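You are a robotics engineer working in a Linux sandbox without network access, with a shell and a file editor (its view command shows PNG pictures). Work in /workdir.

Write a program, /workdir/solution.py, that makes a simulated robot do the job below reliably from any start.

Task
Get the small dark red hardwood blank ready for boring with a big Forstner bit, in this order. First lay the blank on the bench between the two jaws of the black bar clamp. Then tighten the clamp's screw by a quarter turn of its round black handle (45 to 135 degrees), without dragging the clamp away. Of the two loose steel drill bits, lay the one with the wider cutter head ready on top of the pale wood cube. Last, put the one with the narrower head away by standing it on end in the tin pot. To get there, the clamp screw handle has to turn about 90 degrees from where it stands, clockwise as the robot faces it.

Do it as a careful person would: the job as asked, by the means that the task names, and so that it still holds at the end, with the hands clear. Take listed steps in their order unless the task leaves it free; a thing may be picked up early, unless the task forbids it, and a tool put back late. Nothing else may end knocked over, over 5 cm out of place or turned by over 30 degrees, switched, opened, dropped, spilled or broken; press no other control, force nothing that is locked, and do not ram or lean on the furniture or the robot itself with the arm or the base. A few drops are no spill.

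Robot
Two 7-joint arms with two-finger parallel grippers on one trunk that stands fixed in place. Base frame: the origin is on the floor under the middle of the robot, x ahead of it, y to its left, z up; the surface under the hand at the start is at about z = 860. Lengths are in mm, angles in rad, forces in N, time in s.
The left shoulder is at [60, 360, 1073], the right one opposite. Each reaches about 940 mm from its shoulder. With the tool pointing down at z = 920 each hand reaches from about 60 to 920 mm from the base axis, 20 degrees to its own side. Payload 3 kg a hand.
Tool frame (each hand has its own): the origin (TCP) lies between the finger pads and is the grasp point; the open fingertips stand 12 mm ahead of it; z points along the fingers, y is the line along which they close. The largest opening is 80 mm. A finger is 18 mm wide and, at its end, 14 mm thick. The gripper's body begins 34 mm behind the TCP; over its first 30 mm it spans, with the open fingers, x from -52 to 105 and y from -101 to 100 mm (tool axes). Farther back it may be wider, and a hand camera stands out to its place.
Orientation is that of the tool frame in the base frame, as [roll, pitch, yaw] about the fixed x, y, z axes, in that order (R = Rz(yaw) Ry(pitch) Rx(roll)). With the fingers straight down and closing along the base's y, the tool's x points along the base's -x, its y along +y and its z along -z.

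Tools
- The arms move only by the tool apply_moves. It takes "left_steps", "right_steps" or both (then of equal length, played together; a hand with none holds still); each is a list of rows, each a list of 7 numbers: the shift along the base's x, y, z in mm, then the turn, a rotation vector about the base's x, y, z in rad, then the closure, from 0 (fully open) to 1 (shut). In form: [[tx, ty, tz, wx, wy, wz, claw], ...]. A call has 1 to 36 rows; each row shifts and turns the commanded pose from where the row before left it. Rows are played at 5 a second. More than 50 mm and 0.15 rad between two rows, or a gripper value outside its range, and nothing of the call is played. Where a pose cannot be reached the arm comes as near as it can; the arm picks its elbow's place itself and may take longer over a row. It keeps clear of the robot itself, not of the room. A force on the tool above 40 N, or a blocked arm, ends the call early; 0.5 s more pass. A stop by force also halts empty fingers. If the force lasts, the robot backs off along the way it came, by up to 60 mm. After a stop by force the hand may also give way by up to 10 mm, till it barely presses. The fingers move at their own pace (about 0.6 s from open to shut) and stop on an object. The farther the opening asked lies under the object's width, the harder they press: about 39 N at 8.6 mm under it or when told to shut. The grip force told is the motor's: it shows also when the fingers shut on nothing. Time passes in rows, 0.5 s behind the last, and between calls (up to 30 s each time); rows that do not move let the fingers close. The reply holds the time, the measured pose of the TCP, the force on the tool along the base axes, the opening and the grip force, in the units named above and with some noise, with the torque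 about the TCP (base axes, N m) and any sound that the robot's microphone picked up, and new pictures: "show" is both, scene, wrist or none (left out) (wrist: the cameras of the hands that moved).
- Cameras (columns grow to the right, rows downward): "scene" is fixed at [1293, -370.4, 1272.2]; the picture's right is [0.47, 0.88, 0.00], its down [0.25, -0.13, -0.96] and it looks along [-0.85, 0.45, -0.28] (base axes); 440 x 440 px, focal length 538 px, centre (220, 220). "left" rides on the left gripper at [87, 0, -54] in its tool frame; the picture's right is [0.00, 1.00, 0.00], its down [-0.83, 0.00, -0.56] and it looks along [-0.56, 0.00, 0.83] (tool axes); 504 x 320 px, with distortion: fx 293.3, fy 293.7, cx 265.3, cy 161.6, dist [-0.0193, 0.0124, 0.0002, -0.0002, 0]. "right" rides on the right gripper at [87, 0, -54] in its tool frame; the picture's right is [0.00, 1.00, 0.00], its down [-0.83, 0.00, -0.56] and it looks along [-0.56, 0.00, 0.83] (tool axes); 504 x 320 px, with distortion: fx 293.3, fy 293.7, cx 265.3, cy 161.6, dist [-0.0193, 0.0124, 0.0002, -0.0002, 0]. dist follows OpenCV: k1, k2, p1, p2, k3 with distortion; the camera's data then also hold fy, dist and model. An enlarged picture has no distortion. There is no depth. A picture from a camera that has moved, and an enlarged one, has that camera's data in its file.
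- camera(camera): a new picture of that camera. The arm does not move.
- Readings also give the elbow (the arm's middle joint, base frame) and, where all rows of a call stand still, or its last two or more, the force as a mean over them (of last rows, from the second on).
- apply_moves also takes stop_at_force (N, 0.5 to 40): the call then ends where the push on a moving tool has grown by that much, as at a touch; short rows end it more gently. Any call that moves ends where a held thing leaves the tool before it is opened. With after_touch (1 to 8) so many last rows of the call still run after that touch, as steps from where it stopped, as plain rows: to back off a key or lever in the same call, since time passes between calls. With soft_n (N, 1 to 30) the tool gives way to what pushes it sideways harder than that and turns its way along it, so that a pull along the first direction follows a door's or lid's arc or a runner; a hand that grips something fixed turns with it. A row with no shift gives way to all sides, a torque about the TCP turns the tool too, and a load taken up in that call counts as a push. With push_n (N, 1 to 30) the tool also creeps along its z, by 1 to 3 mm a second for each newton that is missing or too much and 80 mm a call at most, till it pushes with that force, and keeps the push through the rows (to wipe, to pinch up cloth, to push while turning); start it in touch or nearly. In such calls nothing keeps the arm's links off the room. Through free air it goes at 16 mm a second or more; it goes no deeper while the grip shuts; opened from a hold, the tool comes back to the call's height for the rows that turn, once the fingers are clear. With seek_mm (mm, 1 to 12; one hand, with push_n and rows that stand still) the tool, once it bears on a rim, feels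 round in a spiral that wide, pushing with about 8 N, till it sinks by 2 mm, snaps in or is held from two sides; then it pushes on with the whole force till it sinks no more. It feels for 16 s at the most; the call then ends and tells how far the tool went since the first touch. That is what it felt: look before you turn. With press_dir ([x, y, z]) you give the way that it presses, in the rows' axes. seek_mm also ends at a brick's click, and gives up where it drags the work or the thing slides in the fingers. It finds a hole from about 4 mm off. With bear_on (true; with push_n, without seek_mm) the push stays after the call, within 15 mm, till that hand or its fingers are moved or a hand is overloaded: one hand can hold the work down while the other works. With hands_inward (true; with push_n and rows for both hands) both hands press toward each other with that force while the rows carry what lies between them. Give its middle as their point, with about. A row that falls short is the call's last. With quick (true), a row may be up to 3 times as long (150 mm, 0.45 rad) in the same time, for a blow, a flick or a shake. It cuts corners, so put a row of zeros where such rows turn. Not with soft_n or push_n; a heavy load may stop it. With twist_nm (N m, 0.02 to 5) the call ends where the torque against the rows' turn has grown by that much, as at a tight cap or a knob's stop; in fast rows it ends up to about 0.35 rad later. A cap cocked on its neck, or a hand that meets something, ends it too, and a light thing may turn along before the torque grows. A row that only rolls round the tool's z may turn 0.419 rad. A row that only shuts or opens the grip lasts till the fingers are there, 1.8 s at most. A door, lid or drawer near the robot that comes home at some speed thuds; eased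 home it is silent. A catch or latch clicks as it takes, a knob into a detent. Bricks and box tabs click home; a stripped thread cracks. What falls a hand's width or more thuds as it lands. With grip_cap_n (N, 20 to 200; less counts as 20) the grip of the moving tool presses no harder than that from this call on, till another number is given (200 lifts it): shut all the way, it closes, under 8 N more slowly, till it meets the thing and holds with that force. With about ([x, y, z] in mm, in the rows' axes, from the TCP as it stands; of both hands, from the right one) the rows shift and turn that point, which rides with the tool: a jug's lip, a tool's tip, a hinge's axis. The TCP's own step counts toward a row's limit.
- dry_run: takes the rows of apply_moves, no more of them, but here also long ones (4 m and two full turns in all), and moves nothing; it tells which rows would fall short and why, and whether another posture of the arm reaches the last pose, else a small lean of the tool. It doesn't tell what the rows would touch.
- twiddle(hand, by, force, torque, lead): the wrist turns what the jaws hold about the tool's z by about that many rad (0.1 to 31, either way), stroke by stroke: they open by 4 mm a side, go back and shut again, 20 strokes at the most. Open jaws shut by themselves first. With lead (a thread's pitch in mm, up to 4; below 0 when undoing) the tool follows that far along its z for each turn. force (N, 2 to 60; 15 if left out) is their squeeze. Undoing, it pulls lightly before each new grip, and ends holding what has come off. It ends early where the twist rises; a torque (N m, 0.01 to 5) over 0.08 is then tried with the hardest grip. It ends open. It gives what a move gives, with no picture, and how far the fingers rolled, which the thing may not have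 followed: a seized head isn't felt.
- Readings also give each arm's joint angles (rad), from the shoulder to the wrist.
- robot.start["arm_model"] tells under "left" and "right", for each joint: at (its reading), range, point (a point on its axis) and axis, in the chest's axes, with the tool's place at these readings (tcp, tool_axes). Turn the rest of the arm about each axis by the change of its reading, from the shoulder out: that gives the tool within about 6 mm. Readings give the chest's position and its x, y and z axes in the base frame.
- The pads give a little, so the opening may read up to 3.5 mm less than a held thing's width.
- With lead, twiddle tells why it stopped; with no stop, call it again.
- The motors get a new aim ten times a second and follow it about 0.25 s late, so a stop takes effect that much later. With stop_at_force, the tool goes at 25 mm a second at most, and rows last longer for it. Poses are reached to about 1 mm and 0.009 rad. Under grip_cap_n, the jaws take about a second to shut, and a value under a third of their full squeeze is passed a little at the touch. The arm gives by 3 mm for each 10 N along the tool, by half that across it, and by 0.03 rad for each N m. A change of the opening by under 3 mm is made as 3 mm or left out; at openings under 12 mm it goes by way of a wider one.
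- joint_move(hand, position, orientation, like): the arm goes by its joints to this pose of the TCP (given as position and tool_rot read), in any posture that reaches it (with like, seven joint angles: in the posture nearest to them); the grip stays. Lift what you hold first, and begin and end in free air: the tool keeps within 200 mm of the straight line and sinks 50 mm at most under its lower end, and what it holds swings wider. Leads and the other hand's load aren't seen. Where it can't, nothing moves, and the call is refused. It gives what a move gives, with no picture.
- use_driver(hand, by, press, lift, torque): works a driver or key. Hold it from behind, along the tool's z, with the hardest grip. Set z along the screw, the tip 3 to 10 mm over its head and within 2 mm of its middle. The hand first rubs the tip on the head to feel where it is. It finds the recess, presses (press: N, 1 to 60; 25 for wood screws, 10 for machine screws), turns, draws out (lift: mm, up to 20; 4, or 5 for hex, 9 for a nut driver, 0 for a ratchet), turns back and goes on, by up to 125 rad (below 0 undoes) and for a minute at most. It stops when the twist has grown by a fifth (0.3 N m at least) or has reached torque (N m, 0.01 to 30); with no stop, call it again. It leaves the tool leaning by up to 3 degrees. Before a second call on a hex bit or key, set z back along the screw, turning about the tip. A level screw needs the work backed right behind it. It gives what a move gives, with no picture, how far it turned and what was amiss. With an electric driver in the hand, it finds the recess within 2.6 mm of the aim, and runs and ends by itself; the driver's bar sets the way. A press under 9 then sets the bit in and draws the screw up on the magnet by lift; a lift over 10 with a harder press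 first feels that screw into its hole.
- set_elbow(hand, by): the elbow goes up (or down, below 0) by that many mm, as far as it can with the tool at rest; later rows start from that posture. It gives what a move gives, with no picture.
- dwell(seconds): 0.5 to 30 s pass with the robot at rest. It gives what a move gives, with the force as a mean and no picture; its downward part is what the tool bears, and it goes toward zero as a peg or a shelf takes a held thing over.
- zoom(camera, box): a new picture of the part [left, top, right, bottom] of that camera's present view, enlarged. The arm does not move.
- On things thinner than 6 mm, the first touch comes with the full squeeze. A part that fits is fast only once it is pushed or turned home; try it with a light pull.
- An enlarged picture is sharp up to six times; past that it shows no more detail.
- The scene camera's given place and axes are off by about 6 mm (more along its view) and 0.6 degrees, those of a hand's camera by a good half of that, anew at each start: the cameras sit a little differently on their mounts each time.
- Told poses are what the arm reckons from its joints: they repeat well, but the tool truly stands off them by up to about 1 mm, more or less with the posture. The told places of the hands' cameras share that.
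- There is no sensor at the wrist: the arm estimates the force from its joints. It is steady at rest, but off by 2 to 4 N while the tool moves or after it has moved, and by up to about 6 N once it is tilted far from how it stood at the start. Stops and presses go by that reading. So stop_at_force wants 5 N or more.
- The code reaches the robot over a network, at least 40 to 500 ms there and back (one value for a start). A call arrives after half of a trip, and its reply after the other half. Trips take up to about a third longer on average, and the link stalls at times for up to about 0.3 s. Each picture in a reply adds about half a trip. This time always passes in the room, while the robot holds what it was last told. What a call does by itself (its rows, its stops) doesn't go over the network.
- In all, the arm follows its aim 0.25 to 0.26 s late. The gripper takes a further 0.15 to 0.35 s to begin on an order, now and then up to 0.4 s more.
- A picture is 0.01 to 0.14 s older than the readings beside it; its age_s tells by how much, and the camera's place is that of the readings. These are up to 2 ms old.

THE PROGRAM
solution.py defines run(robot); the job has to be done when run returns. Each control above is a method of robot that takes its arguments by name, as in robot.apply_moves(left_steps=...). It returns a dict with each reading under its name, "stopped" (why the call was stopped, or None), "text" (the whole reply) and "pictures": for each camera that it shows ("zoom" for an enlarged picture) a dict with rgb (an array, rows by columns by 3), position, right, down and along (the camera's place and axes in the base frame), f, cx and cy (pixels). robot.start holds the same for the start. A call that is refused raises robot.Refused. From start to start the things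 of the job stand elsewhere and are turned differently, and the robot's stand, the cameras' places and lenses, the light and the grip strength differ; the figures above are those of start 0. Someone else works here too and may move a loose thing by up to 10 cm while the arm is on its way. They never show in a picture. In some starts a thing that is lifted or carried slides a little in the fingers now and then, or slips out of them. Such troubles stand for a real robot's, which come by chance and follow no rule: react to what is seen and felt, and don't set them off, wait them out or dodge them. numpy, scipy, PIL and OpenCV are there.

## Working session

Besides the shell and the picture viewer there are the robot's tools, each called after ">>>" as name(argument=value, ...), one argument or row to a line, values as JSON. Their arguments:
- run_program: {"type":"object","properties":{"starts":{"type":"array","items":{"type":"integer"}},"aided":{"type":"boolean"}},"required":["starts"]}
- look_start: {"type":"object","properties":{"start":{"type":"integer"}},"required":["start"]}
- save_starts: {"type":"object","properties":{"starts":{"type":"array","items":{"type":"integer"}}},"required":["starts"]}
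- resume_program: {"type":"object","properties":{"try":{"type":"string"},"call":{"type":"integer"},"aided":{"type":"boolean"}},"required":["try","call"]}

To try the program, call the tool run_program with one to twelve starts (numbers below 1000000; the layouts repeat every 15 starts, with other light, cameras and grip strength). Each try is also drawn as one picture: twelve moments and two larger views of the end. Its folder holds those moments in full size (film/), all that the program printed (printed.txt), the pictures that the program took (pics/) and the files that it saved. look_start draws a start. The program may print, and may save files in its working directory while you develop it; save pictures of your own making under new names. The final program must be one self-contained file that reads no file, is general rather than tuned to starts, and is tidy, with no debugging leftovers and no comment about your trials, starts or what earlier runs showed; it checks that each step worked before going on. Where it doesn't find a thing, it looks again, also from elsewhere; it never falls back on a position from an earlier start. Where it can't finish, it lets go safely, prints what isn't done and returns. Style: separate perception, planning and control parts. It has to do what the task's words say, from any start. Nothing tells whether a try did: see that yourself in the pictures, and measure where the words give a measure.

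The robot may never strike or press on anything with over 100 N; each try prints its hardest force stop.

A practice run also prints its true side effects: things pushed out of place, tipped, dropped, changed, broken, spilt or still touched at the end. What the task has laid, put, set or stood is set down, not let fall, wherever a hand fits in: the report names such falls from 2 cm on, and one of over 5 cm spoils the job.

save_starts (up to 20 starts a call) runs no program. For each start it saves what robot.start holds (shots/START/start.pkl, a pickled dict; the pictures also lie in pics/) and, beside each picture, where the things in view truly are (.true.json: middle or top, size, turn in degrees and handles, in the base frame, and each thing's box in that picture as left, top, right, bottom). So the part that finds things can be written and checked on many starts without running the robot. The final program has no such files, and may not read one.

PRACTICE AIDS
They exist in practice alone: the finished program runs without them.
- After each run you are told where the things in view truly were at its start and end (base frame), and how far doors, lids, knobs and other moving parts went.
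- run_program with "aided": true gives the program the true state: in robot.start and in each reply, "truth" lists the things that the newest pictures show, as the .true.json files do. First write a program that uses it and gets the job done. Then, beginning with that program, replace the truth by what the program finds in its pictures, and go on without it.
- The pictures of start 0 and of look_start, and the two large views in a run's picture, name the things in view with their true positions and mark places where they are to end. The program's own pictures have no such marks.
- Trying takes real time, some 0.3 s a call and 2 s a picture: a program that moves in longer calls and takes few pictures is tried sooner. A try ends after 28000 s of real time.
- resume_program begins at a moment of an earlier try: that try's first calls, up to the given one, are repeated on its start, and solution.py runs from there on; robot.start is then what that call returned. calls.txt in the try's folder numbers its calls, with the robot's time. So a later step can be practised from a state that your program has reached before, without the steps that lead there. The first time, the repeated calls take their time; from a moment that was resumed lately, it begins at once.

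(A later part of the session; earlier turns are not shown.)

```bash
cd /workdir; mkdir -p src; cat > src/a_geometry.py <<'E'
"""Get the hardwood blank, the bar clamp and the two Forstner bits ready for boring.

The parts of this file: geometry (shapes of the hand and the things), perception (pictures
to poses), planning (poses to grasps and routes) and control (moving, checking, retrying).
Lengths are in mm and angles in rad; a pose is a 4 x 4 matrix in the base frame.
"""
import itertools
import re
from collections import namedtuple
from functools import lru_cache

import cv2
import numpy as np
from scipy import ndimage
from scipy.optimize import least_squares, minimize
from scipy.spatial import ConvexHull
from scipy.spatial.transform import Rotation

# ======================================================================================
# Geometry
# ======================================================================================

DEG = np.pi / 180
UP = np.array([0.0, 0.0, 1.0])
FINGERS_DOWN = np.diag([-1.0, 1.0, -1.0, 1.0])
inv = np.linalg.inv
norm = np.linalg.norm


def turn(vector):
    return Rotation.from_rotvec(vector).as_matrix()


def pose_of(position, rotation):
    pose = np.eye(4)
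    pose[:3, :3], pose[:3, 3] = rotation, position
    return pose


def frame(position=(0, 0, 0), yaw=0.0, pitch=0.0, roll=0.0):
    """A pose that is turned about z, then about its own x, then about its own y."""
    return pose_of(position, Rotation.from_euler("ZXY", [yaw, roll, pitch]).as_matrix())


def tool_frame(position=(0, 0, 0), yaw=0.0, pitch=0.0, roll=0.0):
    """A tool pose, fingers down. The camera looks toward `yaw`; `pitch` lifts the camera."""
    return frame(position, yaw, pitch, roll) @ FINGERS_DOWN


def shifted(pose, shift):
    return pose_of(pose[:3, 3] + shift, pose[:3, :3])


def place_points(pose, points):
    return np.asarray(points, float) @ pose[:3, :3].T + pose[:3, 3]


def yaw_of(pose):
    return np.arctan2(pose[1, 0], pose[0, 0])


def wrapped(angle, period=2 * np.pi):
    return (angle + period / 2) % period - period / 2


def step_between(start, end):
    """The shift and the rotation vector that lead from one pose to another."""
    return end[:3, 3] - start[:3, 3], Rotation.from_matrix(end[:3, :3] @ start[:3, :3].T).as_rotvec()


# A solid is convex and given by its corners; a shape is a list of solids.

def taper(z0, section0, z1, section1):
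    """The solid between two rectangles (x0, x1, y0, y1) at two heights."""
    return np.array([(x, y, z) for z, s in ((z0, section0), (z1, section1))
                     for x in s[:2] for y in s[2:]], float)


def box(x0, x1, y0, y1, z0, z1):
    return taper(z0, (x0, x1, y0, y1), z1, (x0, x1, y0, y1))


def prism(outline, z0, z1):
    return np.array([(x, y, z) for z in (z0, z1) for x, y in outline], float)


def circle(radius, count):
    angles = np.arange(count) * 2 * np.pi / count
    return radius * np.column_stack([np.cos(angles), np.sin(angles)])


def rod(x0, x1, radius0, radius1, height=0.0):
    """A cylinder or cone along x."""
    return np.array([(x, y, z + height) for x, radius in ((x0, radius0), (x1, radius1))
                     for y, z in circle(radius, 16)])


BLANK, CLAMP, CUBE, POT = "blank", "clamp", "cube", "pot"
WIDE_BIT, NARROW_BIT = "wide bit", "narrow bit"

BLANK_SIZE = (56.0, 22.0, 21.0)
CUBE_SIDE, CUBE_HEIGHT = 76.5, 65.5
POT_RADIUS, POT_HEIGHT = 36.0, 100.0
SCREW_HEIGHT, HANDLE_RADIUS = 14.0, 13.2
HANDLE_GRIP_X, HANDLE_STUDS_X = -184.0, (-160.0, -147.5, -135.0)

# A bit's frame lies in the middle of its axis, with x from the head to the shank's end.
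Bit = namedtuple("Bit", "radius front back")
BITS = {WIDE_BIT: Bit(17.5, -43.5, -29.5), NARROW_BIT: Bit(10.0, -43.5, -34.5)}
SHANK_RADIUS, SHANK_END, NECK_LENGTH = 5.0, 45.5, 8.0


def bit_shape(bit):
    neck_end = bit.back + NECK_LENGTH
    return [rod(bit.front, bit.back, bit.radius, bit.radius),
            rod(bit.back, neck_end, 7.5, SHANK_RADIUS),
            rod(neck_end, SHANK_END, SHANK_RADIUS, SHANK_RADIUS)]


# The clamp's frame lies on the bench midway between the jaws, with x along the screw.
CLAMP_BLACK = [rod(-203, -124, HANDLE_RADIUS, 12.2, SCREW_HEIGHT),      # handle
               rod(-94, -71, 10, 10, SCREW_HEIGHT),                     # nut
               prism([(-92, 5), (-73, 5), (-72, 44), (-98, 44)], 5, 25),  # sliding jaw
               box(-103, -69, 44, 88, 2, 30),
               box(-186, 15, 56, 75, 13, 19),                           # bar
               box(56, 88, 43, 88, 2, 30),                              # fixed jaw
               prism([(57, -18), (67, -18), (86, 43), (57, 43)], 3, 25)]
CLAMP_BRIGHT = [rod(-124, -58, 4.5, 4.5, SCREW_HEIGHT),                 # screw
                rod(-58, -51, 11, 11, SCREW_HEIGHT),                    # pad
                box(-115, -110, 30, 78, 4, 28),                         # release tab
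                box(15, 56, 56, 75, 13, 19),                            # label
                box(50, 68, -24, 13, 0, 27)]                            # cap of the fixed jaw

# The other frames lie in the middle of the underside.
SHAPES = {
    BLANK: [box(-BLANK_SIZE[0] / 2, BLANK_SIZE[0] / 2, -BLANK_SIZE[1] / 2, BLANK_SIZE[1] / 2,
                0, BLANK_SIZE[2])],
    CLAMP: CLAMP_BLACK + CLAMP_BRIGHT,
    CUBE: [box(-CUBE_SIDE / 2, CUBE_SIDE / 2, -CUBE_SIDE / 2, CUBE_SIDE / 2, 0, CUBE_HEIGHT)],
    POT: [prism(circle(POT_RADIUS, 24), 0, POT_HEIGHT)],
    WIDE_BIT: bit_shape(BITS[WIDE_BIT]),
    NARROW_BIT: bit_shape(BITS[NARROW_BIT]),
}


def resting(kind, x, y, yaw, level):
    """The pose of a thing that rests on a surface at the height `level`."""
    if kind not in BITS:
        return frame((x, y, level), yaw)
    bit = BITS[kind]
    slope = (bit.radius - SHANK_RADIUS) / (SHANK_END - bit.back)
    return frame((x, y, level + SHANK_RADIUS + slope * SHANK_END), yaw, pitch=np.arctan(slope))


FULL_OPENING = 80.0
FINGERTIP = 12.0
CAMERA_IN_TOOL = pose_of((87, 0, -54), np.column_stack(
    [(0, 1, 0), (-np.cos(34.25 * DEG), 0, -np.sin(34.25 * DEG)), (-np.sin(34.25 * DEG), 0, np.cos(34.25 * DEG))]))
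HAND_BODY = [taper(-34, (-18, 18, -98, 98), -46, (-22, 22, -102, 102)),
             taper(-46, (-22, 22, -102, 102), -112, (-31, 31, -98, 98)),
             box(-175, -112, -75, 75, -75, 75)[:, ::-1],                # wrist
             box(-53, -29, -17, 17, -85, -43),
             taper(-47, (86, 97, -22, 22), -70, (73, 111, -22, 22)),    # camera and its bracket
             taper(-70, (70, 111, -22, 22), -100, (25, 85, -22, 22))]


def finger_shape(opening):
    y = opening / 2
    finger = [box(-9, 9, y, y + 14, -6, FINGERTIP),
              taper(-6, (-9, 9, y + 7, y + 16), -24, (-11, 11, y + 15, y + 25)),
              box(-11, 11, y + 10, y + 25, -34, -23)]
    return finger + [solid * (1, -1, 1) for solid in finger]


E
cat > src/c_planning.py <<'E'
# ======================================================================================
# Planning
# ======================================================================================

HANDS = ("left", "right")
SIDE = {"left": 1, "right": -1}
SHOULDER = {hand: np.array([60.0, 360.0 * SIDE[hand], 1073.0]) for hand in HANDS}
ARM_LENGTH = 719.0              # from the shoulder to the wrist, stretched
ROLL_MIDDLE, ROLL_RANGE = -0.785, 2.86      # of the last joint
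CRUISE = POT_HEIGHT + 14        # above this nothing loose stands on the bench
CLUTTER = 17.0                  # the height of pens and such, which only the fingers go below
LEAST_GAP, TIP_GAP = 3.0, 2.0   # kept from the things, and by the fingertips from the bench
LET_GO = 9.0                    # how much wider than a thing the fingers open to release it
STROKE = 11.5 * DEG             # the hand rolls by this much to either side on the handle

Grasp = namedtuple("Grasp", "pose width opening cost")      # pose: in the thing's frame
Plan = namedtuple("Plan", "cost hand grasp place")


def surface_points(solids, spacing=10.0):
    """Points all over the faces of six-sided solids."""
    clouds = []
    for solid in solids:
        corners = solid.reshape(2, 2, 2, 3)
        lengths = [norm(np.diff(corners, axis=axis), axis=-1).max() for axis in range(3)]
        ramps = [np.linspace(0, 1, int(np.ceil(length / spacing)) + 1) for length in lengths]
        cloud = np.einsum("ai,bj,ck,ijkd->abcd", *[np.column_stack([1 - t, t]) for t in ramps], corners)
        on_face = np.ones(cloud.shape[:3], bool)
        on_face[1:-1, 1:-1, 1:-1] = False
        clouds.append(cloud[on_face])
    return np.vstack(clouds)


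BODY_POINTS = surface_points(HAND_BODY, 12.0)
FACES = {kind: [np.unique(ConvexHull(solid).equations.round(4), axis=0) for solid in shape]
         for kind, shape in SHAPES.items()}
HEIGHT = {kind: np.vstack(shape)[:, 2].max() for kind, shape in SHAPES.items()}


@lru_cache(maxsize=None)
def finger_points(opening):
    return surface_points(finger_shape(opening), 5.0)


def lowest(pose, points):
    return (points @ pose[2, :3]).min() + pose[2, 3]


def wrist_of(hand, pose):
    """Roughly where the arm's wrist is with the tool at this pose."""
    flange = pose[:3, 3] - 207 * pose[:3, 2]
    inward = SHOULDER[hand] - flange
    inward -= pose[:3, 2] * (inward @ pose[:3, 2])
    return flange + 88 * inward / norm(inward)


def swing_and_yaw(hand, pose):
    """Split the tool's turn into its lean and a yaw, counted the way the last joint goes."""
    axis = np.cross(-UP, pose[:3, 2])
    swing = axis * np.arccos(np.clip(-pose[2, 2], -1, 1)) / max(norm(axis), 1e-9)
    yaw = yaw_of(turn(-swing) @ pose[:3, :3] @ FINGERS_DOWN[:3, :3])
    outward = pose[:3, 3] - SHOULDER[hand]
    middle = np.arctan2(outward[1], outward[0]) + SIDE[hand] * ROLL_MIDDLE
    roll = wrapped(yaw - middle)
    return swing, middle + roll, roll


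def strain(hand, pose):
    """A cost for being near the arm's limits; infinite where the pose is out of reach."""
    spare_reach = ARM_LENGTH - norm(wrist_of(hand, pose) - SHOULDER[hand])
    spare_roll = ROLL_RANGE - abs(swing_and_yaw(hand, pose)[2])
    if spare_reach < -4 or spare_roll < 0:
        return np.inf
    return max(0, 40 - spare_reach) / 20 + 4 * max(0, 0.5 - spare_roll) - spare_reach / 2000


def crowding(gap):
    return np.inf if gap < LEAST_GAP else max(0, 16 - gap) / 3


class Layout:
    """What is known of the bench: its height, the things' poses and the fixed machinery."""

    def __init__(self, bench):
        self.bench = bench
        self.things = {}
        self.machinery = np.zeros((0, 2))

    def gap(self, points, skip=()):
        """How far these points stay from all things that are not skipped."""
        least = 40.0
        for kind, pose in self.things.items():
            near = points[points[:, 2] < pose[2, 3] + HEIGHT[kind] + 40]
            if kind not in skip and len(near):
                local = place_points(inv(pose), near)
                least = min(least, *[(local @ f[:, :3].T + f[:, 3]).max(axis=1).min() for f in FACES[kind]])
        for spot in self.machinery:
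            least = min(least, norm(points[:, :2] - spot, axis=1).min() - MACHINE_MARGIN)
        return least

    def hand_gap(self, tool, opening, skip=(), between=None):
        """The room around the hand at this pose; `between` is the thing in its fingers."""
        fingers = place_points(tool, finger_points(opening))
        body = place_points(tool, BODY_POINTS)
        if fingers[:, 2].min() < self.bench + TIP_GAP - 0.01 or body[:, 2].min() < self.bench + CLUTTER:
            return 0.0
        return min(self.gap(body, skip), self.gap(fingers, (*skip, between)))

    def hover(self, tool, load=()):
        """This pose, raised until the hand and the points it carries clear everything loose."""
        points = np.vstack([BODY_POINTS, finger_points(FULL_OPENING / 2), *load])
        return shifted(tool, UP * max(0, self.bench + CRUISE - lowest(tool, points)))

    def route(self, hand, start, end, load=()):
        """Poses that lead up from `start`, across above the things, and to `end`."""
        first, last = self.hover(start, load), self.hover(end, load)
        (swing0, yaw0, _), (swing1, yaw1, _) = swing_and_yaw(hand, first), swing_and_yaw(hand, last)
        count = 1 + int((abs(yaw1 - yaw0) + norm(swing1 - swing0)) / 0.4)
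        across = [self.hover(pose_of(first[:3, 3] + t * (last - first)[:3, 3],
                                     turn(swing0 + t * (swing1 - swing0))
                                     @ tool_frame(yaw=yaw0 + t * (yaw1 - yaw0))[:3, :3]), load)
                  for t in np.arange(1, count) / count]
        return [first, *across, last, end]

    def wrist_gap(self, hand, tool, skip=()):
        ball = 62 * np.vstack([np.eye(3), -np.eye(3), box(-1, 1, -1, 1, -1, 1) / 3 ** 0.5])
        return self.gap(wrist_of(hand, tool) + ball, skip)


def aimed(tool, point, distance, aside=0.0):
    """The tool turned as given and put where its camera has `point` ahead at `distance`."""
    seen = place_points(tool @ CAMERA_IN_TOOL, (aside, 0, distance))
    return shifted(tool, point - seen)


def load_of(kind, hold):
    """The corners of a held thing in the tool's frame; `hold` is its pose there."""
    return [place_points(hold, solid) for solid in SHAPES[kind]]


def blank_grasps():
    """Across the blank's width, or else end to end."""
    length, width, _ = BLANK_SIZE
    ways = [(yaw, along, width, opening, abs(along) / 10 + (44 - opening) / 12)
            for yaw in (0, np.pi) for along in (0, -12, 12) for opening in (44, 34)]
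    ways += [(yaw, 0, length, 74, 3.0) for yaw in (np.pi / 2, -np.pi / 2)]
    for (yaw, along, size, opening, cost), pitch in itertools.product(ways, (0, 15, -12, 30)):
        tool = tool_frame((along, 0, 0), yaw, pitch * DEG)
        tool = shifted(tool, UP * (3.5 - lowest(tool, finger_points(opening))))
        yield Grasp(tool, size, opening, cost + abs(pitch) / 20)


def bit_grasps(kind):
    """On the shank, best near the head where the weight is, or else on the head."""
    bit = BITS[kind]
    level = frame(pitch=-np.arcsin(-resting(kind, 0, 0, 0, 0)[2, 0]))
    spots = [(bit.back + along, 2 * SHANK_RADIUS, 30, (along - 18) / 12) for along in (18, 28, 38)]
    spots.append(((bit.front + bit.back) / 2, 2 * bit.radius, 2 * bit.radius + 18, 2.0))
    for (along, width, opening, cost), yaw, pitch, roll, depth in itertools.product(
            spots, (0, np.pi), (0, 15, 30), (0, 12, -12, 24, -24), (3.5, 6, 8.5)):
        tool = level @ tool_frame((0, 0, 0), yaw, pitch * DEG, roll * DEG)
        yield Grasp(shifted(tool, (along, 0, 0) - depth * tool[:3, 2]), width, opening,
                    cost + pitch / 20 + abs(roll) / 15 + depth / 4)


def upending_grasps():
    """On the narrow bit's head, leaning so far back that the hand can stand the bit up."""
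    bit = BITS[NARROW_BIT]
    head = np.array([(bit.front + bit.back) / 2, 0, 0])
    for pitch, roll in itertools.product((34, 28, 40, 22), (0, 5, -5)):
        tool = tool_frame((0, 0, 0), np.pi, pitch * DEG, roll * DEG)
        for depth in np.arange(6, 10, 0.25):
            held_at = (0.5, 0, depth)
            grasp = shifted(tool, head - tool[:3, :3] @ held_at)
            if lowest(resting(NARROW_BIT, 0, 0, 0, 0) @ grasp, finger_points(36)) >= TIP_GAP:
                yield Grasp(grasp, 2 * bit.radius, 36, abs(pitch - 34) / 10 + abs(roll) / 4)
                break


def clamp_places(layout, hold):
    """Tool poses, with their costs, that lay the held blank between the jaws."""
    for quarter, aside in itertools.product(range(4), (0, -8)):
        yield (layout.things[CLAMP] @ frame((0, aside, 0), quarter * np.pi / 2) @ inv(hold),
               2.0 * (quarter % 2) + abs(aside) / 8)


def cube_places(layout, hold):
    """Tool poses that lay the held wide bit along a diagonal of the cube's top."""
    for quarter in range(4):
        yaw = (quarter + 0.5) * np.pi / 2
        bit = resting(WIDE_BIT, 4 * np.cos(yaw), 4 * np.sin(yaw), yaw, CUBE_HEIGHT)
        yield layout.things[CUBE] @ bit @ inv(hold), 0.0


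def pot_places(layout, hold):
    """Tool poses with the held narrow bit upright and the fingertips in the pot's mouth."""
    for yaw in np.arange(0, 2 * np.pi, 7.5 * DEG):
        tool = frame(yaw=yaw, pitch=np.pi / 2) @ inv(hold)
        lean = np.arccos(-tool[2, 2])
        over_rim = 9 * np.sin(lean) - 11.5 * np.cos(lean) + 2
        yield pose_of(layout.things[POT][:3, 3] + UP * (POT_HEIGHT + over_rim), tool[:3, :3]), 0.0


def place_options(layout, hand, places, width, skip):
    """The workable ones of these (tool pose, cost) pairs, best first."""
    options = []
    for place, cost in places:
        cost += strain(hand, place) + strain(hand, layout.hover(place)) / 2
        if np.isfinite(cost):
            gap = min(layout.hand_gap(place, width + LET_GO, skip), layout.wrist_gap(hand, place, skip))
            options.append((cost + crowding(gap), place))
    return sorted((option for option in options if np.isfinite(option[0])), key=lambda option: option[0])


def transfer_plans(layout, kind, grasps, places, skip=()):
    """Ways to pick a thing up and to put it at one of `places(layout, hold)`, best first."""
    picks = []
    for grasp in grasps:
        tool = layout.things[kind] @ grasp.pose
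        cost = grasp.cost + crowding(layout.hand_gap(tool, grasp.opening, between=kind))
        if np.isfinite(cost):
            picks += [(cost + strain(hand, tool) + crowding(layout.wrist_gap(hand, tool)), hand, grasp)
                      for hand in HANDS]
    plans = []
    for hand in HANDS:
        own = sorted((pick for pick in picks if pick[1] == hand and np.isfinite(pick[0])), key=lambda pick: pick[0])
        for cost, _, grasp in own[:10]:
            options = place_options(layout, hand, places(layout, inv(grasp.pose)), grasp.width, (kind, *skip))
            plans += [Plan(cost + extra, hand, grasp, place) for extra, place in options[:9:4]]
    return sorted(plans, key=lambda plan: plan.cost)


def handle_pose(clamp, yaw, pitch, roll):
    """The tool astride the clamp's handle, rolled about the screw's axis."""
    tool = clamp @ frame((HANDLE_GRIP_X, 0, SCREW_HEIGHT), roll=roll) @ tool_frame(yaw=yaw, pitch=pitch)
    return shifted(tool, -8 * tool[:3, 2])


def handle_plans(layout):
    """(hand, yaw, pitch) for working the handle, best first."""
    plans = []
    for hand, yaw, pitch in itertools.product(HANDS, (0, np.pi), (0, 12 * DEG)):
        ends = [handle_pose(layout.things[CLAMP], yaw, pitch, roll) for roll in (-STROKE, STROKE)]
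        cost = yaw / 3 + 5 * pitch + sum(
            strain(hand, tool) + crowding(layout.hand_gap(tool, 36, between=CLAMP)) for tool in ends)
        plans.append((cost, hand, yaw, pitch))
    return [plan[1:] for plan in sorted(plans) if np.isfinite(plan[0])]


def park_pose(hand):
    return tool_frame((340, 390 * SIDE[hand], 1200))


def lookouts(hand, bench):
    """Tool poses from which a hand's camera sees the work area, each turned differently."""
    y, side = {"left": 110, "right": -40}[hand], SIDE[hand]
    return [aimed(tool_frame(yaw=0, pitch=15 * DEG), np.array([560, y, bench]), 440),
            aimed(tool_frame(yaw=-side * np.pi / 2, pitch=12 * DEG), np.array([650, y - 40 * side, bench]), 330),
            aimed(tool_frame(yaw=np.pi - side * 0.2, pitch=34 * DEG), np.array([810, y, bench]), 430)]


E
cat > dev/collect.py <<'E'
MACHINE_MARGIN=60
import pickle
NAMES={BLANK:'red hardwood blank',CLAMP:'clamp jaws',CUBE:'marked block top',POT:'tin pot',WIDE_BIT:'35 mm Forstner bit',NARROW_BIT:'20 mm Forstner bit'}
class C:
    def __init__(s,robot):
        s.r=robot; s.st=robot.start; s.open={'left':80,'right':80}; s.L=Layout(860.); s.shots=[]; s.held=None; s.T={}; s.bityaw={WIDE_BIT:-30*DEG,NARROW_BIT:-12.3*DEG}
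        s.truth(robot.start)
    def truth(s,r):
        for t in r.get('truth',[]): s.T[t['name']]=t
        for k,n in NAMES.items():
            if n in s.T and k!=s.held:
                t=s.T[n]; c=t.get('centre',t.get('top')); y=t['yaw']*DEG
                if k==CLAMP: y+=np.pi
                if k in BITS: y=s.bityaw[k]
                P=resting(k,c[0],c[1],y,925.5 if k==WIDE_BIT and c[2]>920 else 860.)
                if k==CLAMP: P=P@frame((0,-2,0))
                s.L.things[k]=P
    def pose(s,h): return pose_of(s.st[h+'_position'],Rotation.from_euler('xyz',s.st[h+'_tool_rot']).as_matrix())
    def rows(s,h,poses,step=40,tn=.13,claw=None):
        rows=[]; cur=s.pose(h); claw=1-s.open[h]/80
        for P in poses:
            d,w=step_between(cur,P)
            if norm(d)<.3 and norm(w)<.002: continue
            n=int(max(1,np.ceil(norm(d)/step),np.ceil(norm(w)/tn)))
            rows+=[[*map(float,d/n),*map(float,w/n),claw]]*n; cur=P
        return rows
    def follow(s,h,poses,step=40,**k):
        rows=s.rows(h,poses,step)
        for i in range(0,len(rows),36):
            s.st=s.r.apply_moves(**{h+'_steps':rows[i:i+36]},**k)
            if s.st['stopped']: print('STOP',round(s.st['time']),s.st['stopped'][:150],np.round(step_between(poses[-1],s.pose(h))[0],1),s.st[h+'_width']); return s.st['stopped']
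        d,w=step_between(poses[-1],s.pose(h))
        if norm(d)>3 or norm(w)>.03: print('OFF',h,d.round(1),w.round(2))
    def travel(s,h,P,load=()): return s.follow(h,s.L.route(h,s.pose(h),P,load))
    def grip(s,h,w):
        s.open[h]=w; s.st=s.r.apply_moves(**{h+'_steps':[[0,0,0,0,0,0,1-w/80]]*2}); return s.st[h+'_width']
    def use(s,h):
        o='left' if h=='right' else 'right'
        if norm(step_between(s.pose(o),park_pose(o))[0])>20: s.travel(o,park_pose(o))
    def ok(s,h,poses):
        rows=s.rows(h,poses,1000,3); t=s.r.dry_run(**{h+'_steps':rows})['text']
        if 'every row' not in t: print('  dry',t[:260])
        return 'every row' in t
    def shot(s,h,tag,point=None,half=80):
        if point is None: r=s.r.camera(camera=h)
        else:
            c=place_points(inv(s.pose(h)@CAMERA_IN_TOOL),point); p=s.r.start['pictures'][h]
            u,v,w=p['cx']+p['f']*c[0]/c[2],p['cy']+p['f']*c[1]/c[2],min(half*p['f']/c[2],159)
            u=np.clip(u,w*1.575,504-w*1.575); v=np.clip(v,w,320-w)
            r=s.r.zoom(camera=h,box=[float(x) for x in (u-w*1.575,v-w,u+w*1.575,v+w)])
        s.truth(r)
        s.shots.append(dict(tag=tag,hand=h,pic=list(r['pictures'].values())[0],truth=dict(s.T),seen=[t['name'] for t in r['truth']],tool=s.pose(h),width=s.st[h+'_width'],held=s.held,hold=getattr(s,'hold',None),things=dict(s.L.things)))
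    def transfer(s,kind,grasps,places,target,skip=()):
        for k in range(3):
            was=s.L.things[kind].copy()
            for p in transfer_plans(s.L,kind,grasps(),places,skip)[:10]:
                h=p.hand; s.use(h); pick=s.L.things[kind]@p.grasp.pose; hold=inv(p.grasp.pose); load=load_of(kind,hold)
                if s.ok(h,s.L.route(h,s.pose(h),pick)+s.L.route(h,pick,p.place,load)): break
            else: print('NO PLAN',kind); return
            print(kind,h,'cost %.1f'%p.cost,'gaps %.0f %.0f'%(s.L.hand_gap(pick,p.grasp.opening,between=kind),s.L.hand_gap(p.place,p.grasp.width+9,(kind,*skip))),p.grasp.pose[:3,3].round(),p.grasp.pose[:3,2].round(2),p.grasp.width)
            s.open[h]=p.grasp.opening; s.travel(h,s.L.hover(pick)); s.shot(h,'pick '+kind)
            if norm(s.L.things[kind][:2,3]-was[:2,3])<8: break
            print('MOVED',kind,was[:2,3],s.T[NAMES[kind]])
        s.shot(h,'pickz '+kind,s.L.things[kind][:3,3],55)
        s.follow(h,[pick],10,stop_at_force=10); print('  width',s.grip(h,0)); s.held=kind; s.hold=hold
        tp=s.L.things[target].copy(); top=tp[:3,3]+UP*{CLAMP:0,CUBE:CUBE_HEIGHT,POT:POT_HEIGHT}[target]
        if target==POT:
            yaw=np.arctan2(p.place[1,2],p.place[0,2])
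            for pitch in (-5,-15,-25,-35):
                look=s.L.hover(aimed(tool_frame(yaw=yaw,pitch=pitch*DEG),top,220,65),load)
                if strain(h,look)<1: break
        else: look=s.L.hover(aimed(p.place,top,230 if target==CLAMP else 200),load)
        s.travel(h,look,load); s.shot(h,'place '+target)
        if target!=CLAMP: s.shot(h,'placez '+target,top,65)
        t=s.T[NAMES[kind]]; print('  in hand',place_points(inv(s.pose(h)@hold),t['centre']).round(1),t['tilt'],s.st[h+'_width'])
        place=p.place
        if norm(s.L.things[target][:2,3]-tp[:2,3])>3:
            print('MOVED',target,tp[:2,3],s.T[NAMES[target]]); place=place_options(s.L,h,places(s.L,hold),p.grasp.width,(kind,*skip))[0][1]
        s.travel(h,s.L.hover(place,load),load)
        if target==POT:
            s.follow(h,[shifted(place,UP*60)],10,stop_at_force=8); s.shot(h,'half pot')
            s.follow(h,[place],5,stop_at_force=8)
        else:
            s.follow(h,[shifted(place,-UP*8)],5,stop_at_force=8)
        s.grip(h,p.grasp.width+LET_GO); s.held=None
        if kind in BITS: s.bityaw[kind]=yaw_of(place@hold)
        s.follow(h,[shifted(s.pose(h),UP*30)],10)
        s.open[h]=80
        if target==POT:
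            o=top-SHOULDER[h]; look=s.L.hover(aimed(tool_frame(yaw=np.arctan2(o[1],o[0])+np.pi+SIDE[h]*.3,pitch=40*DEG),top,200))
        s.travel(h,look); s.shot(h,'check '+kind); s.shot(h,'checkz '+kind,top,60)
        t=s.T[NAMES[kind]]; print('  end',t['centre'],t['tilt'],'target',top.round())
    def handle(s):
        h,yaw,pitch=handle_plans(s.L)[0]; s.use(h); print('handle',h,yaw,pitch); s.open[h]=36
        P=lambda r: handle_pose(s.L.things[CLAMP],yaw,pitch,r)
        for k in range(5):
            c=place_points(s.L.things[CLAMP],(-147,0,14))
            s.travel(h,s.L.hover(aimed(P(0),c,215)))
            if k==0: s.shot(h,'handle')
            s.shot(h,'studs',c,50); print('  now',s.T['clamp screw handle']['now'],s.T['clamp jaws']['top'],s.T['clamp jaws']['yaw'])
            if k==4: break
            s.travel(h,s.L.hover(P(-STROKE))); s.follow(h,[P(-STROKE)],10,stop_at_force=10); s.grip(h,0)
            s.follow(h,[P(r) for r in np.linspace(-STROKE,STROKE,6)[1:]]); s.grip(h,36)
def run(robot):
    c=C(robot)
    try:
        for h in ('right','left'):
            c.use(h)
            for i,P in enumerate(lookouts(h,860)):
                c.travel(h,P); c.shot(h,'survey%d'%i)
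        c.transfer(BLANK,blank_grasps,clamp_places,CLAMP)
        c.handle()
        c.transfer(WIDE_BIT,lambda:bit_grasps(WIDE_BIT),cube_places,CUBE)
        c.transfer(NARROW_BIT,upending_grasps,pot_places,POT,(POT,))
    finally:
        pickle.dump(dict(shots=c.shots,start={k:v for k,v in robot.start.items() if k!='pictures'}),open('shots.pkl','wb'))
        print('\n'*3+' '*1500)
E
cat src/a_geometry.py src/c_planning.py dev/collect.py > solution.py
cat > dev/plantest.py <<'E'
import json,time,sys
exec(open('src/a_geometry.py').read()+open('src/c_planning.py').read()+open('dev/collect.py').read())
for s in range(15):
    class R: start={'truth':sum([json.load(open(f'shots/{s}/pics/000_{c}.true.json'))['things'] for c in ['scene','left','right']],[])}
    c=C(R); L=c.L; out=[]
    for kind,g,pl,skip in [(BLANK,blank_grasps(),clamp_places,()),(WIDE_BIT,bit_grasps(WIDE_BIT),cube_places,()),(NARROW_BIT,upending_grasps(),pot_places,(POT,))]:
        t=time.time(); P=transfer_plans(L,kind,g,pl,skip); t=time.time()-t
        if not P: out.append(kind+' NONE'); continue
        p=P[0]; pick=L.things[kind]@p.grasp.pose
        out.append('%s c%.1f g%.0f/%.0f %s %s w%d %.1fs'%(p.hand[0],p.cost,L.hand_gap(pick,p.grasp.opening,between=kind),L.hand_gap(p.place,p.grasp.width+9,(kind,*skip)),p.grasp.pose[:3,3].round().astype(int),p.grasp.pose[:2,2].round(1),p.grasp.width,t))
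        if kind==BLANK: out.append(str([(a[0],round(b),round(c_,1)) for a,b,c_ in handle_plans(L)[:1]]))
        L.things[kind]=p.place@inv(p.grasp.pose)
    print(s,' | '.join(out))
E
python3 dev/plantest.py
```

```text
0 l c-0.3 g25/17 [ 0  0 16] [0. 0.] w22 1.0s | [('l', 0, 0)] | r c6.9 g20/11 [-42   0   7] [ 0.6 -0. ] w35 0.7s | r c1.7 g16/40 [-42   0   6] [ 0.4 -0. ] w20 0.7s
1 l c0.1 g15/17 [ 0  0 16] [0. 0.] w22 1.2s | [('l', 0, 0)] | r c6.9 g20/11 [-42   0   7] [ 0.6 -0. ] w35 0.6s | l c1.1 g16/40 [-42   0   6] [ 0.4 -0. ] w20 0.6s
2 l c1.6 g16/17 [-12   0  17] [-0.2  0. ] w22 1.1s | [('l', 0, 0)] | l c5.6 g19/13 [-40   0   8] [ 0.4 -0. ] w35 0.6s | l c1.0 g16/32 [-42   0   6] [ 0.4 -0. ] w20 0.8s
3 l c1.1 g18/17 [12  0 16] [0. 0.] w22 1.1s | [('l', 0, 0)] | r c6.9 g20/11 [-42   0   7] [ 0.6 -0. ] w35 0.7s | l c1.5 g13/24 [-43   0   6] [ 0.5 -0. ] w20 0.8s
4 l c-0.2 g22/17 [ 0  0 16] [0. 0.] w22 1.1s | [('l', 0, 0)] | r c6.8 g20/11 [-42   0   7] [ 0.6 -0. ] w35 0.8s | l c1.1 g16/40 [-42   0   6] [ 0.4 -0. ] w20 0.7s
5 l c-0.3 g25/17 [ 0  0 16] [0. 0.] w22 1.1s | [('l', 0, 0)] | r c6.9 g20/11 [-42   0   7] [ 0.6 -0. ] w35 0.8s | l c-0.2 g25/40 [-44   0   6] [ 0.6 -0. ] w20 0.9s
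6 l c1.6 g18/17 [-12   0  17] [0.2 0. ] w22 1.2s | [('l', 0, 0)] | r c6.9 g20/11 [-42   0   7] [ 0.6 -0. ] w35 0.8s | l c1.0 g16/19 [-42   0   6] [ 0.4 -0. ] w20 0.9s
7 l c4.5 g8/17 [12  0 16] [0. 0.] w22 1.2s | [('l', 0, 0)] | r c8.4 g9/6 [-13   2   8] [ 0.2 -0.2] w10 0.8s | r c3.4 g16/40 [-42   0   6] [ 0.4 -0. ] w20 0.6s
8 l c-0.2 g18/17 [ 0  0 16] [0. 0.] w22 1.5s | [('l', 0, 0)] | r c4.4 g15/15 [-38   0   8] [0.2 0. ] w35 0.8s | l c-0.2 g18/19 [-44   0   6] [ 0.6 -0. ] w20 0.9s
9 l c-0.1 g20/17 [ 0  0 16] [0. 0.] w22 1.2s | [('l', 0, 0)] | r c4.9 g14/15 [-38   0   8] [0.2 0. ] w35 0.8s | l c1.1 g16/40 [-42   0   6] [ 0.4 -0. ] w20 0.7s
10 l c-0.3 g22/17 [ 0  0 16] [0. 0.] w22 1.4s | [('l', 0, 0)] | r c6.8 g20/11 [-42   0   7] [ 0.6 -0. ] w35 0.7s | l c1.0 g16/40 [-42   0   6] [ 0.4 -0. ] w20 1.0s
11 l c5.2 g4/17 [ 0  0 17] [0.2 0. ] w22 1.1s | [('l', 0, 0)] | r c5.5 g19/13 [-40   0   8] [ 0.4 -0. ] w35 0.7s | l c1.0 g16/34 [-42   0   6] [ 0.4 -0. ] w20 0.8s
12 l c-0.2 g17/17 [ 0  0 16] [0. 0.] w22 1.3s | [('l', 0, 0)] | r c6.8 g20/11 [-42   0   7] [ 0.6 -0. ] w35 0.8s | l c-0.2 g18/19 [-44   0   6] [ 0.6 -0. ] w20 1.0s
13 l c-0.1 g27/17 [ 0  0 16] [0. 0.] w22 1.3s | [('l', 0, 0)] | r c6.9 g20/11 [-42   0   7] [ 0.6 -0. ] w35 0.7s | l c1.2 g16/18 [-42   0   6] [ 0.4 -0. ] w20 0.7s
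14 l c-0.2 g17/17 [ 0  0 16] [0. 0.] w22 1.0s | [('l', 0, 0)] | r c5.6 g19/13 [-40   0   8] [ 0.4 -0. ] w35 0.8s | l c1.1 g16/17 [-42   0   6] [ 0.4 -0. ] w20 0.7s
```

>>> run_program(
  starts=[4,7,11],
  aided=true,
)

```text
start 4: the program ran to its end; ended at 189 s after 96 calls; force stops 0; side effects: none; picture: runs/008_start4/film.png
truly, at the start (base frame, mm): red hardwood blank middle [655.0, -47.0, 870.0], turned -14.0 degrees; clamp jaws top [635.0, 86.0, 859.0], turned 180.0 degrees; clamp screw handle middle [477.0, 84.0, 874.0], turned to 0.0 degrees (shut 0.0, open 2880.0); 35 mm Forstner bit middle [558.0, -42.0, 872.0], turned -90.0 degrees; marked block top top [515.0, -156.0, 925.0], turned -118.0 degrees; 20 mm Forstner bit middle [763.0, -11.0, 868.0], turned -90.0 degrees; tin pot middle [927.0, 235.0, 910.0], turned 21.0 degrees; speed dial middle [697.0, 439.0, 1284.0], turned to -55.0 degrees (shut -55.0, open 55.0); drill press power switch middle [669.0, 446.0, 1338.0], turned to -14.0 degrees (shut -14.0, open 14.0); Forstner bit middle [690.0, 500.0, 1179.0], turned to 0.0 degrees (shut 0.0, open 360.0); drill quill middle [690.0, 500.0, 1274.0], slid to -0.0 (shut 0.0, open 60.0); drill press lamp switch middle [711.0, 446.0, 1342.0], turned to -14.0 degrees (shut -14.0, open 14.0); drill table middle [689.0, 507.0, 1000.0], slid to -0.0 (shut -4.0, open 60.0); marked wood block middle [515.0, -156.0, 893.0], turned -118.0 degrees; clamp release tab middle [523.0, 137.0, 875.0], turned to -0.0 degrees (shut 0.0, open 7.0); sanding block middle [515.0, 470.0, 875.0], turned -84.0 degrees
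truly, at the end (base frame, mm): red hardwood blank middle [636.0, 83.0, 870.0], turned 0.0 degrees; clamp jaws top [636.0, 92.0, 859.0], turned -179.0 degrees; clamp screw handle middle [480.0, 88.0, 874.0], turned to 93.4 degrees (shut 0.0, open 2880.0); 35 mm Forstner bit middle [519.0, -156.0, 937.0], turned -43.0 degrees; marked block top top [515.0, -156.0, 925.0], turned -118.0 degrees; 20 mm Forstner bit middle [921.0, 236.0, 907.0], turned 172.0 degrees; tin pot middle [926.0, 234.0, 910.0], turned 21.0 degrees; opener plate middle [910.0, 140.0, 861.0], turned -60.0 degrees; milky empty bag middle [929.0, 77.0, 862.0]; bar clamp middle [588.0, 122.0, 875.0], turned -179.0 degrees; water bottle middle [1115.0, 380.0, 1000.0], turned -90.0 degrees; cross screwdriver middle [920.0, 480.0, 875.0], turned -86.0 degrees; mini screwdriver middle [1159.0, 179.0, 865.0], turned -91.0 degrees; drill table middle [689.0, 507.0, 1000.0], slid to -0.0 (shut -4.0, open 60.0); Forstner bit middle [690.0, 500.0, 1179.0], turned to 0.0 degrees (shut 0.0, open 360.0); speed dial middle [697.0, 439.0, 1284.0], turned to -55.0 degrees (shut -55.0, open 55.0)
truly, parts that move: clamp screw handle turns from 0 (shut) to 2880 (open) degrees: 0 at the start, 0 to 93.4 on the way, 93.4 at the end; speed dial turns from -55 (shut) to 55 (open) degrees: -55 at the start, -55 to -55 on the way, -55 at the end; drill press power switch turns from -14 (shut) to 14 (open) degrees: -14 at the start, -14 to -14 on the way, -14 at the end; Forstner bit turns from 0 (shut) to 360 (open) degrees: 0 at the start, 0 to 0 on the way, 0 at the end; drill quill slides from 0 (shut) to 60 (open) mm: -0 at the start, -0 to -0 on the way, -0 at the end; drill press lamp switch turns from -14 (shut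) to 14 (open) degrees: -14 at the start, -14 to -14 on the way, -14 at the end; drill table slides from -4 (shut) to 60 (open) mm: -0 at the start, -0 to -0 on the way, -0 at the end; clamp release tab turns from 0 (shut) to 7 (open) degrees: -0 at the start, -0 to -0 on the way, -0 at the end
s on the row's line, as far along as t [ 1.  -0.2  8. ] 21.8
  end [636.0, 83.0, 870.0] 0 target [635.  84. 860.]
handle left 0 0
  now 0.0 [635.0, 86.0, 859.0] 180.0
  now 23.8 [634.0, 86.0, 859.0] 180.0
  now 46.1 [635.0, 88.0, 859.0] -180.0
  now 69.7 [635.0, 89.0, 859.0] -180.0
  now 93.4 [636.0, 92.0, 859.0] -179.0
wide bit right cost 6.8 gaps 20 11 [-42.   0.   7.] [ 0.64 -0.   -0.77] 35.0
  width 33.3
  in hand [ 0.7 -0.7 -0.5] 99 33.3
STOP 139 stopped in row 12 (right hand): the force on the tool changed by as much as was asked; the commanded pose now lies on the row's line, as far along as  [-0.2 -0.9  8.7] 33.3
  end [519.0, -156.0, 937.0] 99 target [ 515. -156.  926.]
narrow bit left cost 1.1 gaps 16 40 [-42.   0.   6.] [ 0.37 -0.   -0.93] 20.0
  width 18.5
  in hand [ 0.7  0.5 -2.6] 141 18.5
STOP 179 stopped in row 7 (left hand): the arm was blocked; the commanded pose is now the measured one [-0.4 -0.6 33.1] 18.5
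  end [921.0, 236.0, 907.0] 156 target [927. 235. 960.]

start 7: the program ran to its end; ended at 178 s after 95 calls; force stops 0; side effects: none; picture: runs/008_start7/film.png
truly, at the start (base frame, mm): red hardwood blank middle [635.0, -2.0, 870.0], turned -70.0 degrees; clamp jaws top [635.0, 136.0, 859.0], turned 180.0 degrees; clamp screw handle middle [477.0, 134.0, 874.0], turned to 0.0 degrees (shut 0.0, open 2880.0); 35 mm Forstner bit middle [558.0, 8.0, 872.0], turned -90.0 degrees; marked block top top [488.0, -100.0, 925.0], turned 1.0 degrees; 20 mm Forstner bit middle [763.0, 39.0, 868.0], turned -90.0 degrees; tin pot middle [958.0, -123.0, 910.0], turned -136.0 degrees; speed dial middle [697.0, 489.0, 1284.0], turned to -55.0 degrees (shut -55.0, open 55.0); drill press power switch middle [669.0, 496.0, 1338.0], turned to -14.0 degrees (shut -14.0, open 14.0); marked wood block middle [488.0, -100.0, 893.0], turned 1.0 degrees; drill press lamp switch middle [711.0, 496.0, 1342.0], turned to -14.0 degrees (shut -14.0, open 14.0); green marker middle [568.0, -207.0, 866.0], turned -118.0 degrees; drill quill middle [690.0, 550.0, 1274.0], slid to -0.0 (shut 0.0, open 60.0); opener plate middle [627.0, -157.0, 861.0], turned -70.0 degrees; Forstner bit middle [690.0, 550.0, 1179.0], turned to 0.0 degrees (shut 0.0, open 360.0); clamp release tab middle [523.0, 187.0, 875.0], turned to -0.0 degrees (shut 0.0, open 7.0)
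truly, at the end (base frame, mm): red hardwood blank middle [634.0, 134.0, 870.0], turned -179.0 degrees; clamp jaws top [635.0, 147.0, 859.0], turned -179.0 degrees; clamp screw handle middle [478.0, 140.0, 874.0], turned to 91.8 degrees (shut 0.0, open 2880.0); 35 mm Forstner bit middle [486.0, -97.0, 938.0], turned 74.0 degrees; marked block top top [488.0, -100.0, 925.0], turned 1.0 degrees; 20 mm Forstner bit middle [952.0, -120.0, 908.0], turned -174.0 degrees; tin pot middle [958.0, -123.0, 910.0], turned -135.0 degrees; parts bag middle [759.0, -78.0, 862.0]; opener plate middle [749.0, -82.0, 863.0], turned -130.0 degrees; opener plate middle [713.0, -107.0, 863.0], turned -20.0 degrees; opener plate middle [703.0, -53.0, 863.0], turned 110.0 degrees; orange marker cap middle [656.0, -123.0, 866.0], turned -169.0 degrees; milky empty bag middle [929.0, 127.0, 862.0]; steel marking rule middle [1115.0, 30.0, 860.0], turned -90.0 degrees; opener plate middle [627.0, -157.0, 861.0], turned -70.0 degrees; opener plate middle [910.0, 190.0, 861.0], turned -60.0 degrees
truly, parts that move: clamp screw handle turns from 0 (shut) to 2880 (open) degrees: 0 at the start, 0 to 91.8 on the way, 91.8 at the end; speed dial turns from -55 (shut) to 55 (open) degrees: -55 at the start, -55 to -55 on the way, -55 at the end; drill press power switch turns from -14 (shut) to 14 (open) degrees: -14 at the start, -14 to -14 on the way, -14 at the end; drill press lamp switch turns from -14 (shut) to 14 (open) degrees: -14 at the start, -14 to -14 on the way, -14 at the end; drill quill slides from 0 (shut) to 60 (open) mm: -0 at the start, -0 to -0 on the way, -0 at the end; Forstner bit turns from 0 (shut) to 360 (open) degrees: 0 at the start, 0 to 0 on the way, 0 at the end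; clamp release tab turns from 0 (shut) to 7 (open) degrees: -0 at the start, -0 to -0 on the way, -0 at the end; swivel pad slides from -1 (shut) to 25 (open) mm: 0 at the start, 0 to 0.8 on the way, 0.8 at the end
9
STOP 56 stopped in row 25 (left hand): the force on the tool changed by as much as was asked; the commanded pose now lies on the row's line, as far along as t [-0.7 -0.3  7.9] 21.9
  end [634.0, 134.0, 870.0] 0 target [635. 134. 860.]
handle left 0 0
  now 0.0 [635.0, 136.0, 859.0] 180.0
  now 23.4 [635.0, 139.0, 859.0] -180.0
  now 46.5 [634.0, 142.0, 859.0] -179.0
  now 68.4 [636.0, 144.0, 859.0] -179.0
  now 91.8 [635.0, 147.0, 859.0] -179.0
wide bit right cost 8.4 gaps 9 6 [-13.   2.   8.] [ 0.16 -0.21 -0.96] 10.0
  width 8.5
  in hand [-0.7 -0.6 -1.1] 98 8.5
STOP 142 stopped in row 12 (right hand): the force on the tool changed by as much as was asked; the commanded pose now lies on the row's line, as far along as  [0.4 0.1 8.8] 8.5
  end [486.0, -97.0, 938.0] 99 target [ 488. -100.  926.]
narrow bit right cost 3.4 gaps 16 40 [-42.   0.   6.] [ 0.37 -0.   -0.93] 20.0
  width 18.4
  in hand [ 1.1 -0.3 -3.6] 151 18.4
  end [952.0, -120.0, 908.0] 157 target [ 958. -123.  960.]

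start 11: the program ran to its end; ended at 199 s after 96 calls; force stops 0; side effects: none; picture: runs/008_start11/film.png
truly, at the start (base frame, mm): red hardwood blank middle [585.0, -52.0, 870.0], turned -70.0 degrees; clamp jaws top [585.0, 86.0, 859.0], turned 180.0 degrees; clamp screw handle middle [427.0, 84.0, 874.0], turned to 0.0 degrees (shut 0.0, open 2880.0); 35 mm Forstner bit middle [508.0, -42.0, 872.0], turned -90.0 degrees; marked block top top [506.0, -144.0, 925.0], turned -95.0 degrees; 20 mm Forstner bit middle [713.0, -11.0, 868.0], turned -90.0 degrees; tin pot middle [801.0, 244.0, 910.0], turned -155.0 degrees; Forstner bit middle [640.0, 500.0, 1179.0], turned to 0.0 degrees (shut 0.0, open 360.0); drill table middle [639.0, 507.0, 1000.0], slid to -0.0 (shut -4.0, open 60.0); marked wood block middle [506.0, -144.0, 893.0], turned -95.0 degrees; sliding jaw middle [499.0, 130.0, 875.0], slid to -0.0 (shut 100.0, open -60.0); clamp release tab middle [473.0, 138.0, 875.0], turned to -0.0 degrees (shut 0.0, open 7.0); bar clamp middle [537.0, 116.0, 875.0], turned 180.0 degrees; green marker middle [518.0, -257.0, 866.0], turned -118.0 degrees; swivel pad middle [528.0, 84.0, 874.0], slid to 0.0 (shut -1.0, open 25.0); orange marker cap middle [606.0, -173.0, 866.0], turned -169.0 degrees
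truly, at the end (base frame, mm): red hardwood blank middle [586.0, 83.0, 870.0], turned 180.0 degrees; clamp jaws top [584.0, 90.0, 859.0], turned -180.0 degrees; clamp screw handle middle [427.0, 86.0, 874.0], turned to 94.2 degrees (shut 0.0, open 2880.0); 35 mm Forstner bit middle [509.0, -147.0, 937.0], turned -110.0 degrees; marked block top top [506.0, -144.0, 925.0], turned -95.0 degrees; 20 mm Forstner bit middle [808.0, 244.0, 909.0], turned 172.0 degrees; tin pot middle [801.0, 244.0, 910.0], turned -155.0 degrees; bar clamp middle [536.0, 119.0, 875.0], turned -180.0 degrees; opener plate middle [860.0, 140.0, 861.0], turned -60.0 degrees; milky empty bag middle [879.0, 77.0, 862.0]; drill table middle [639.0, 507.0, 1000.0], slid to -0.0 (shut -4.0, open 60.0); swivel pad middle [528.0, 87.0, 874.0], slid to 0.8 (shut -1.0, open 25.0); sliding jaw middle [498.0, 134.0, 875.0], slid to -0.1 (shut 100.0, open -60.0); cross screwdriver middle [870.0, 480.0, 875.0], turned -86.0 degrees; clamp release tab middle [472.0, 140.0, 875.0], turned to -0.0 degrees (shut 0.0, open 7.0); black tape wad middle [758.0, -57.0, 863.0], turned -76.0 degrees
truly, parts that move: clamp screw handle turns from 0 (shut) to 2880 (open) degrees: 0 at the start, 0 to 94.5 on the way, 94.2 at the end; Forstner bit turns from 0 (shut) to 360 (open) degrees: 0 at the start, 0 to 0 on the way, 0 at the end; drill table slides from -4 (shut) to 60 (open) mm: -0 at the start, -0 to -0 on the way, -0 at the end; sliding jaw slides from 100 (shut) to -60 (open) mm: -0 at the start, -0.2 to -0 on the way, -0.1 at the end; clamp release tab turns from 0 (shut) to 7 (open) degrees: -0 at the start, -0 to -0 on the way, -0 at the end; swivel pad slides from -1 (shut) to 25 (open) mm: 0 at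 the start, 0 to 0.8 on the way, 0.8 at the end
 0 21.8
STOP 60 stopped in row 25 (left hand): the force on the tool changed by as much as was asked; the commanded pose now lies on the row's line, as far along as t [ 0.6 -0.9  8.4] 21.8
  end [586.0, 83.0, 870.0] 0 target [585.  84. 860.]
handle left 0 0
  now 0.0 [585.0, 86.0, 859.0] 180.0
  now 24.2 [584.0, 87.0, 859.0] 180.0
  now 48.3 [584.0, 88.0, 859.0] -180.0
  now 71.4 [584.0, 88.0, 859.0] 180.0
  now 94.2 [584.0, 90.0, 859.0] -180.0
wide bit right cost 5.5 gaps 19 13 [-40.   0.   8.] [ 0.41 -0.   -0.91] 35.0
  width 33.3
  in hand [-0.9 -0.4 -0.1] 100 33.3
STOP 147 stopped in row 12 (right hand): the force on the tool changed by as much as was asked; the commanded pose now lies on the row's line, as far along as  [ 0.3 -0.2  8.2] 33.3
  end [509.0, -147.0, 937.0] 99 target [ 506. -144.  926.]
narrow bit left cost 1.0 gaps 16 30 [-42.   0.   6.] [ 0.37 -0.   -0.93] 20.0
  width 18.6
  in hand [1.8 1.  0.2] 117 18.6
  end [808.0, 244.0, 909.0] 180 target [801. 244. 960.]
```

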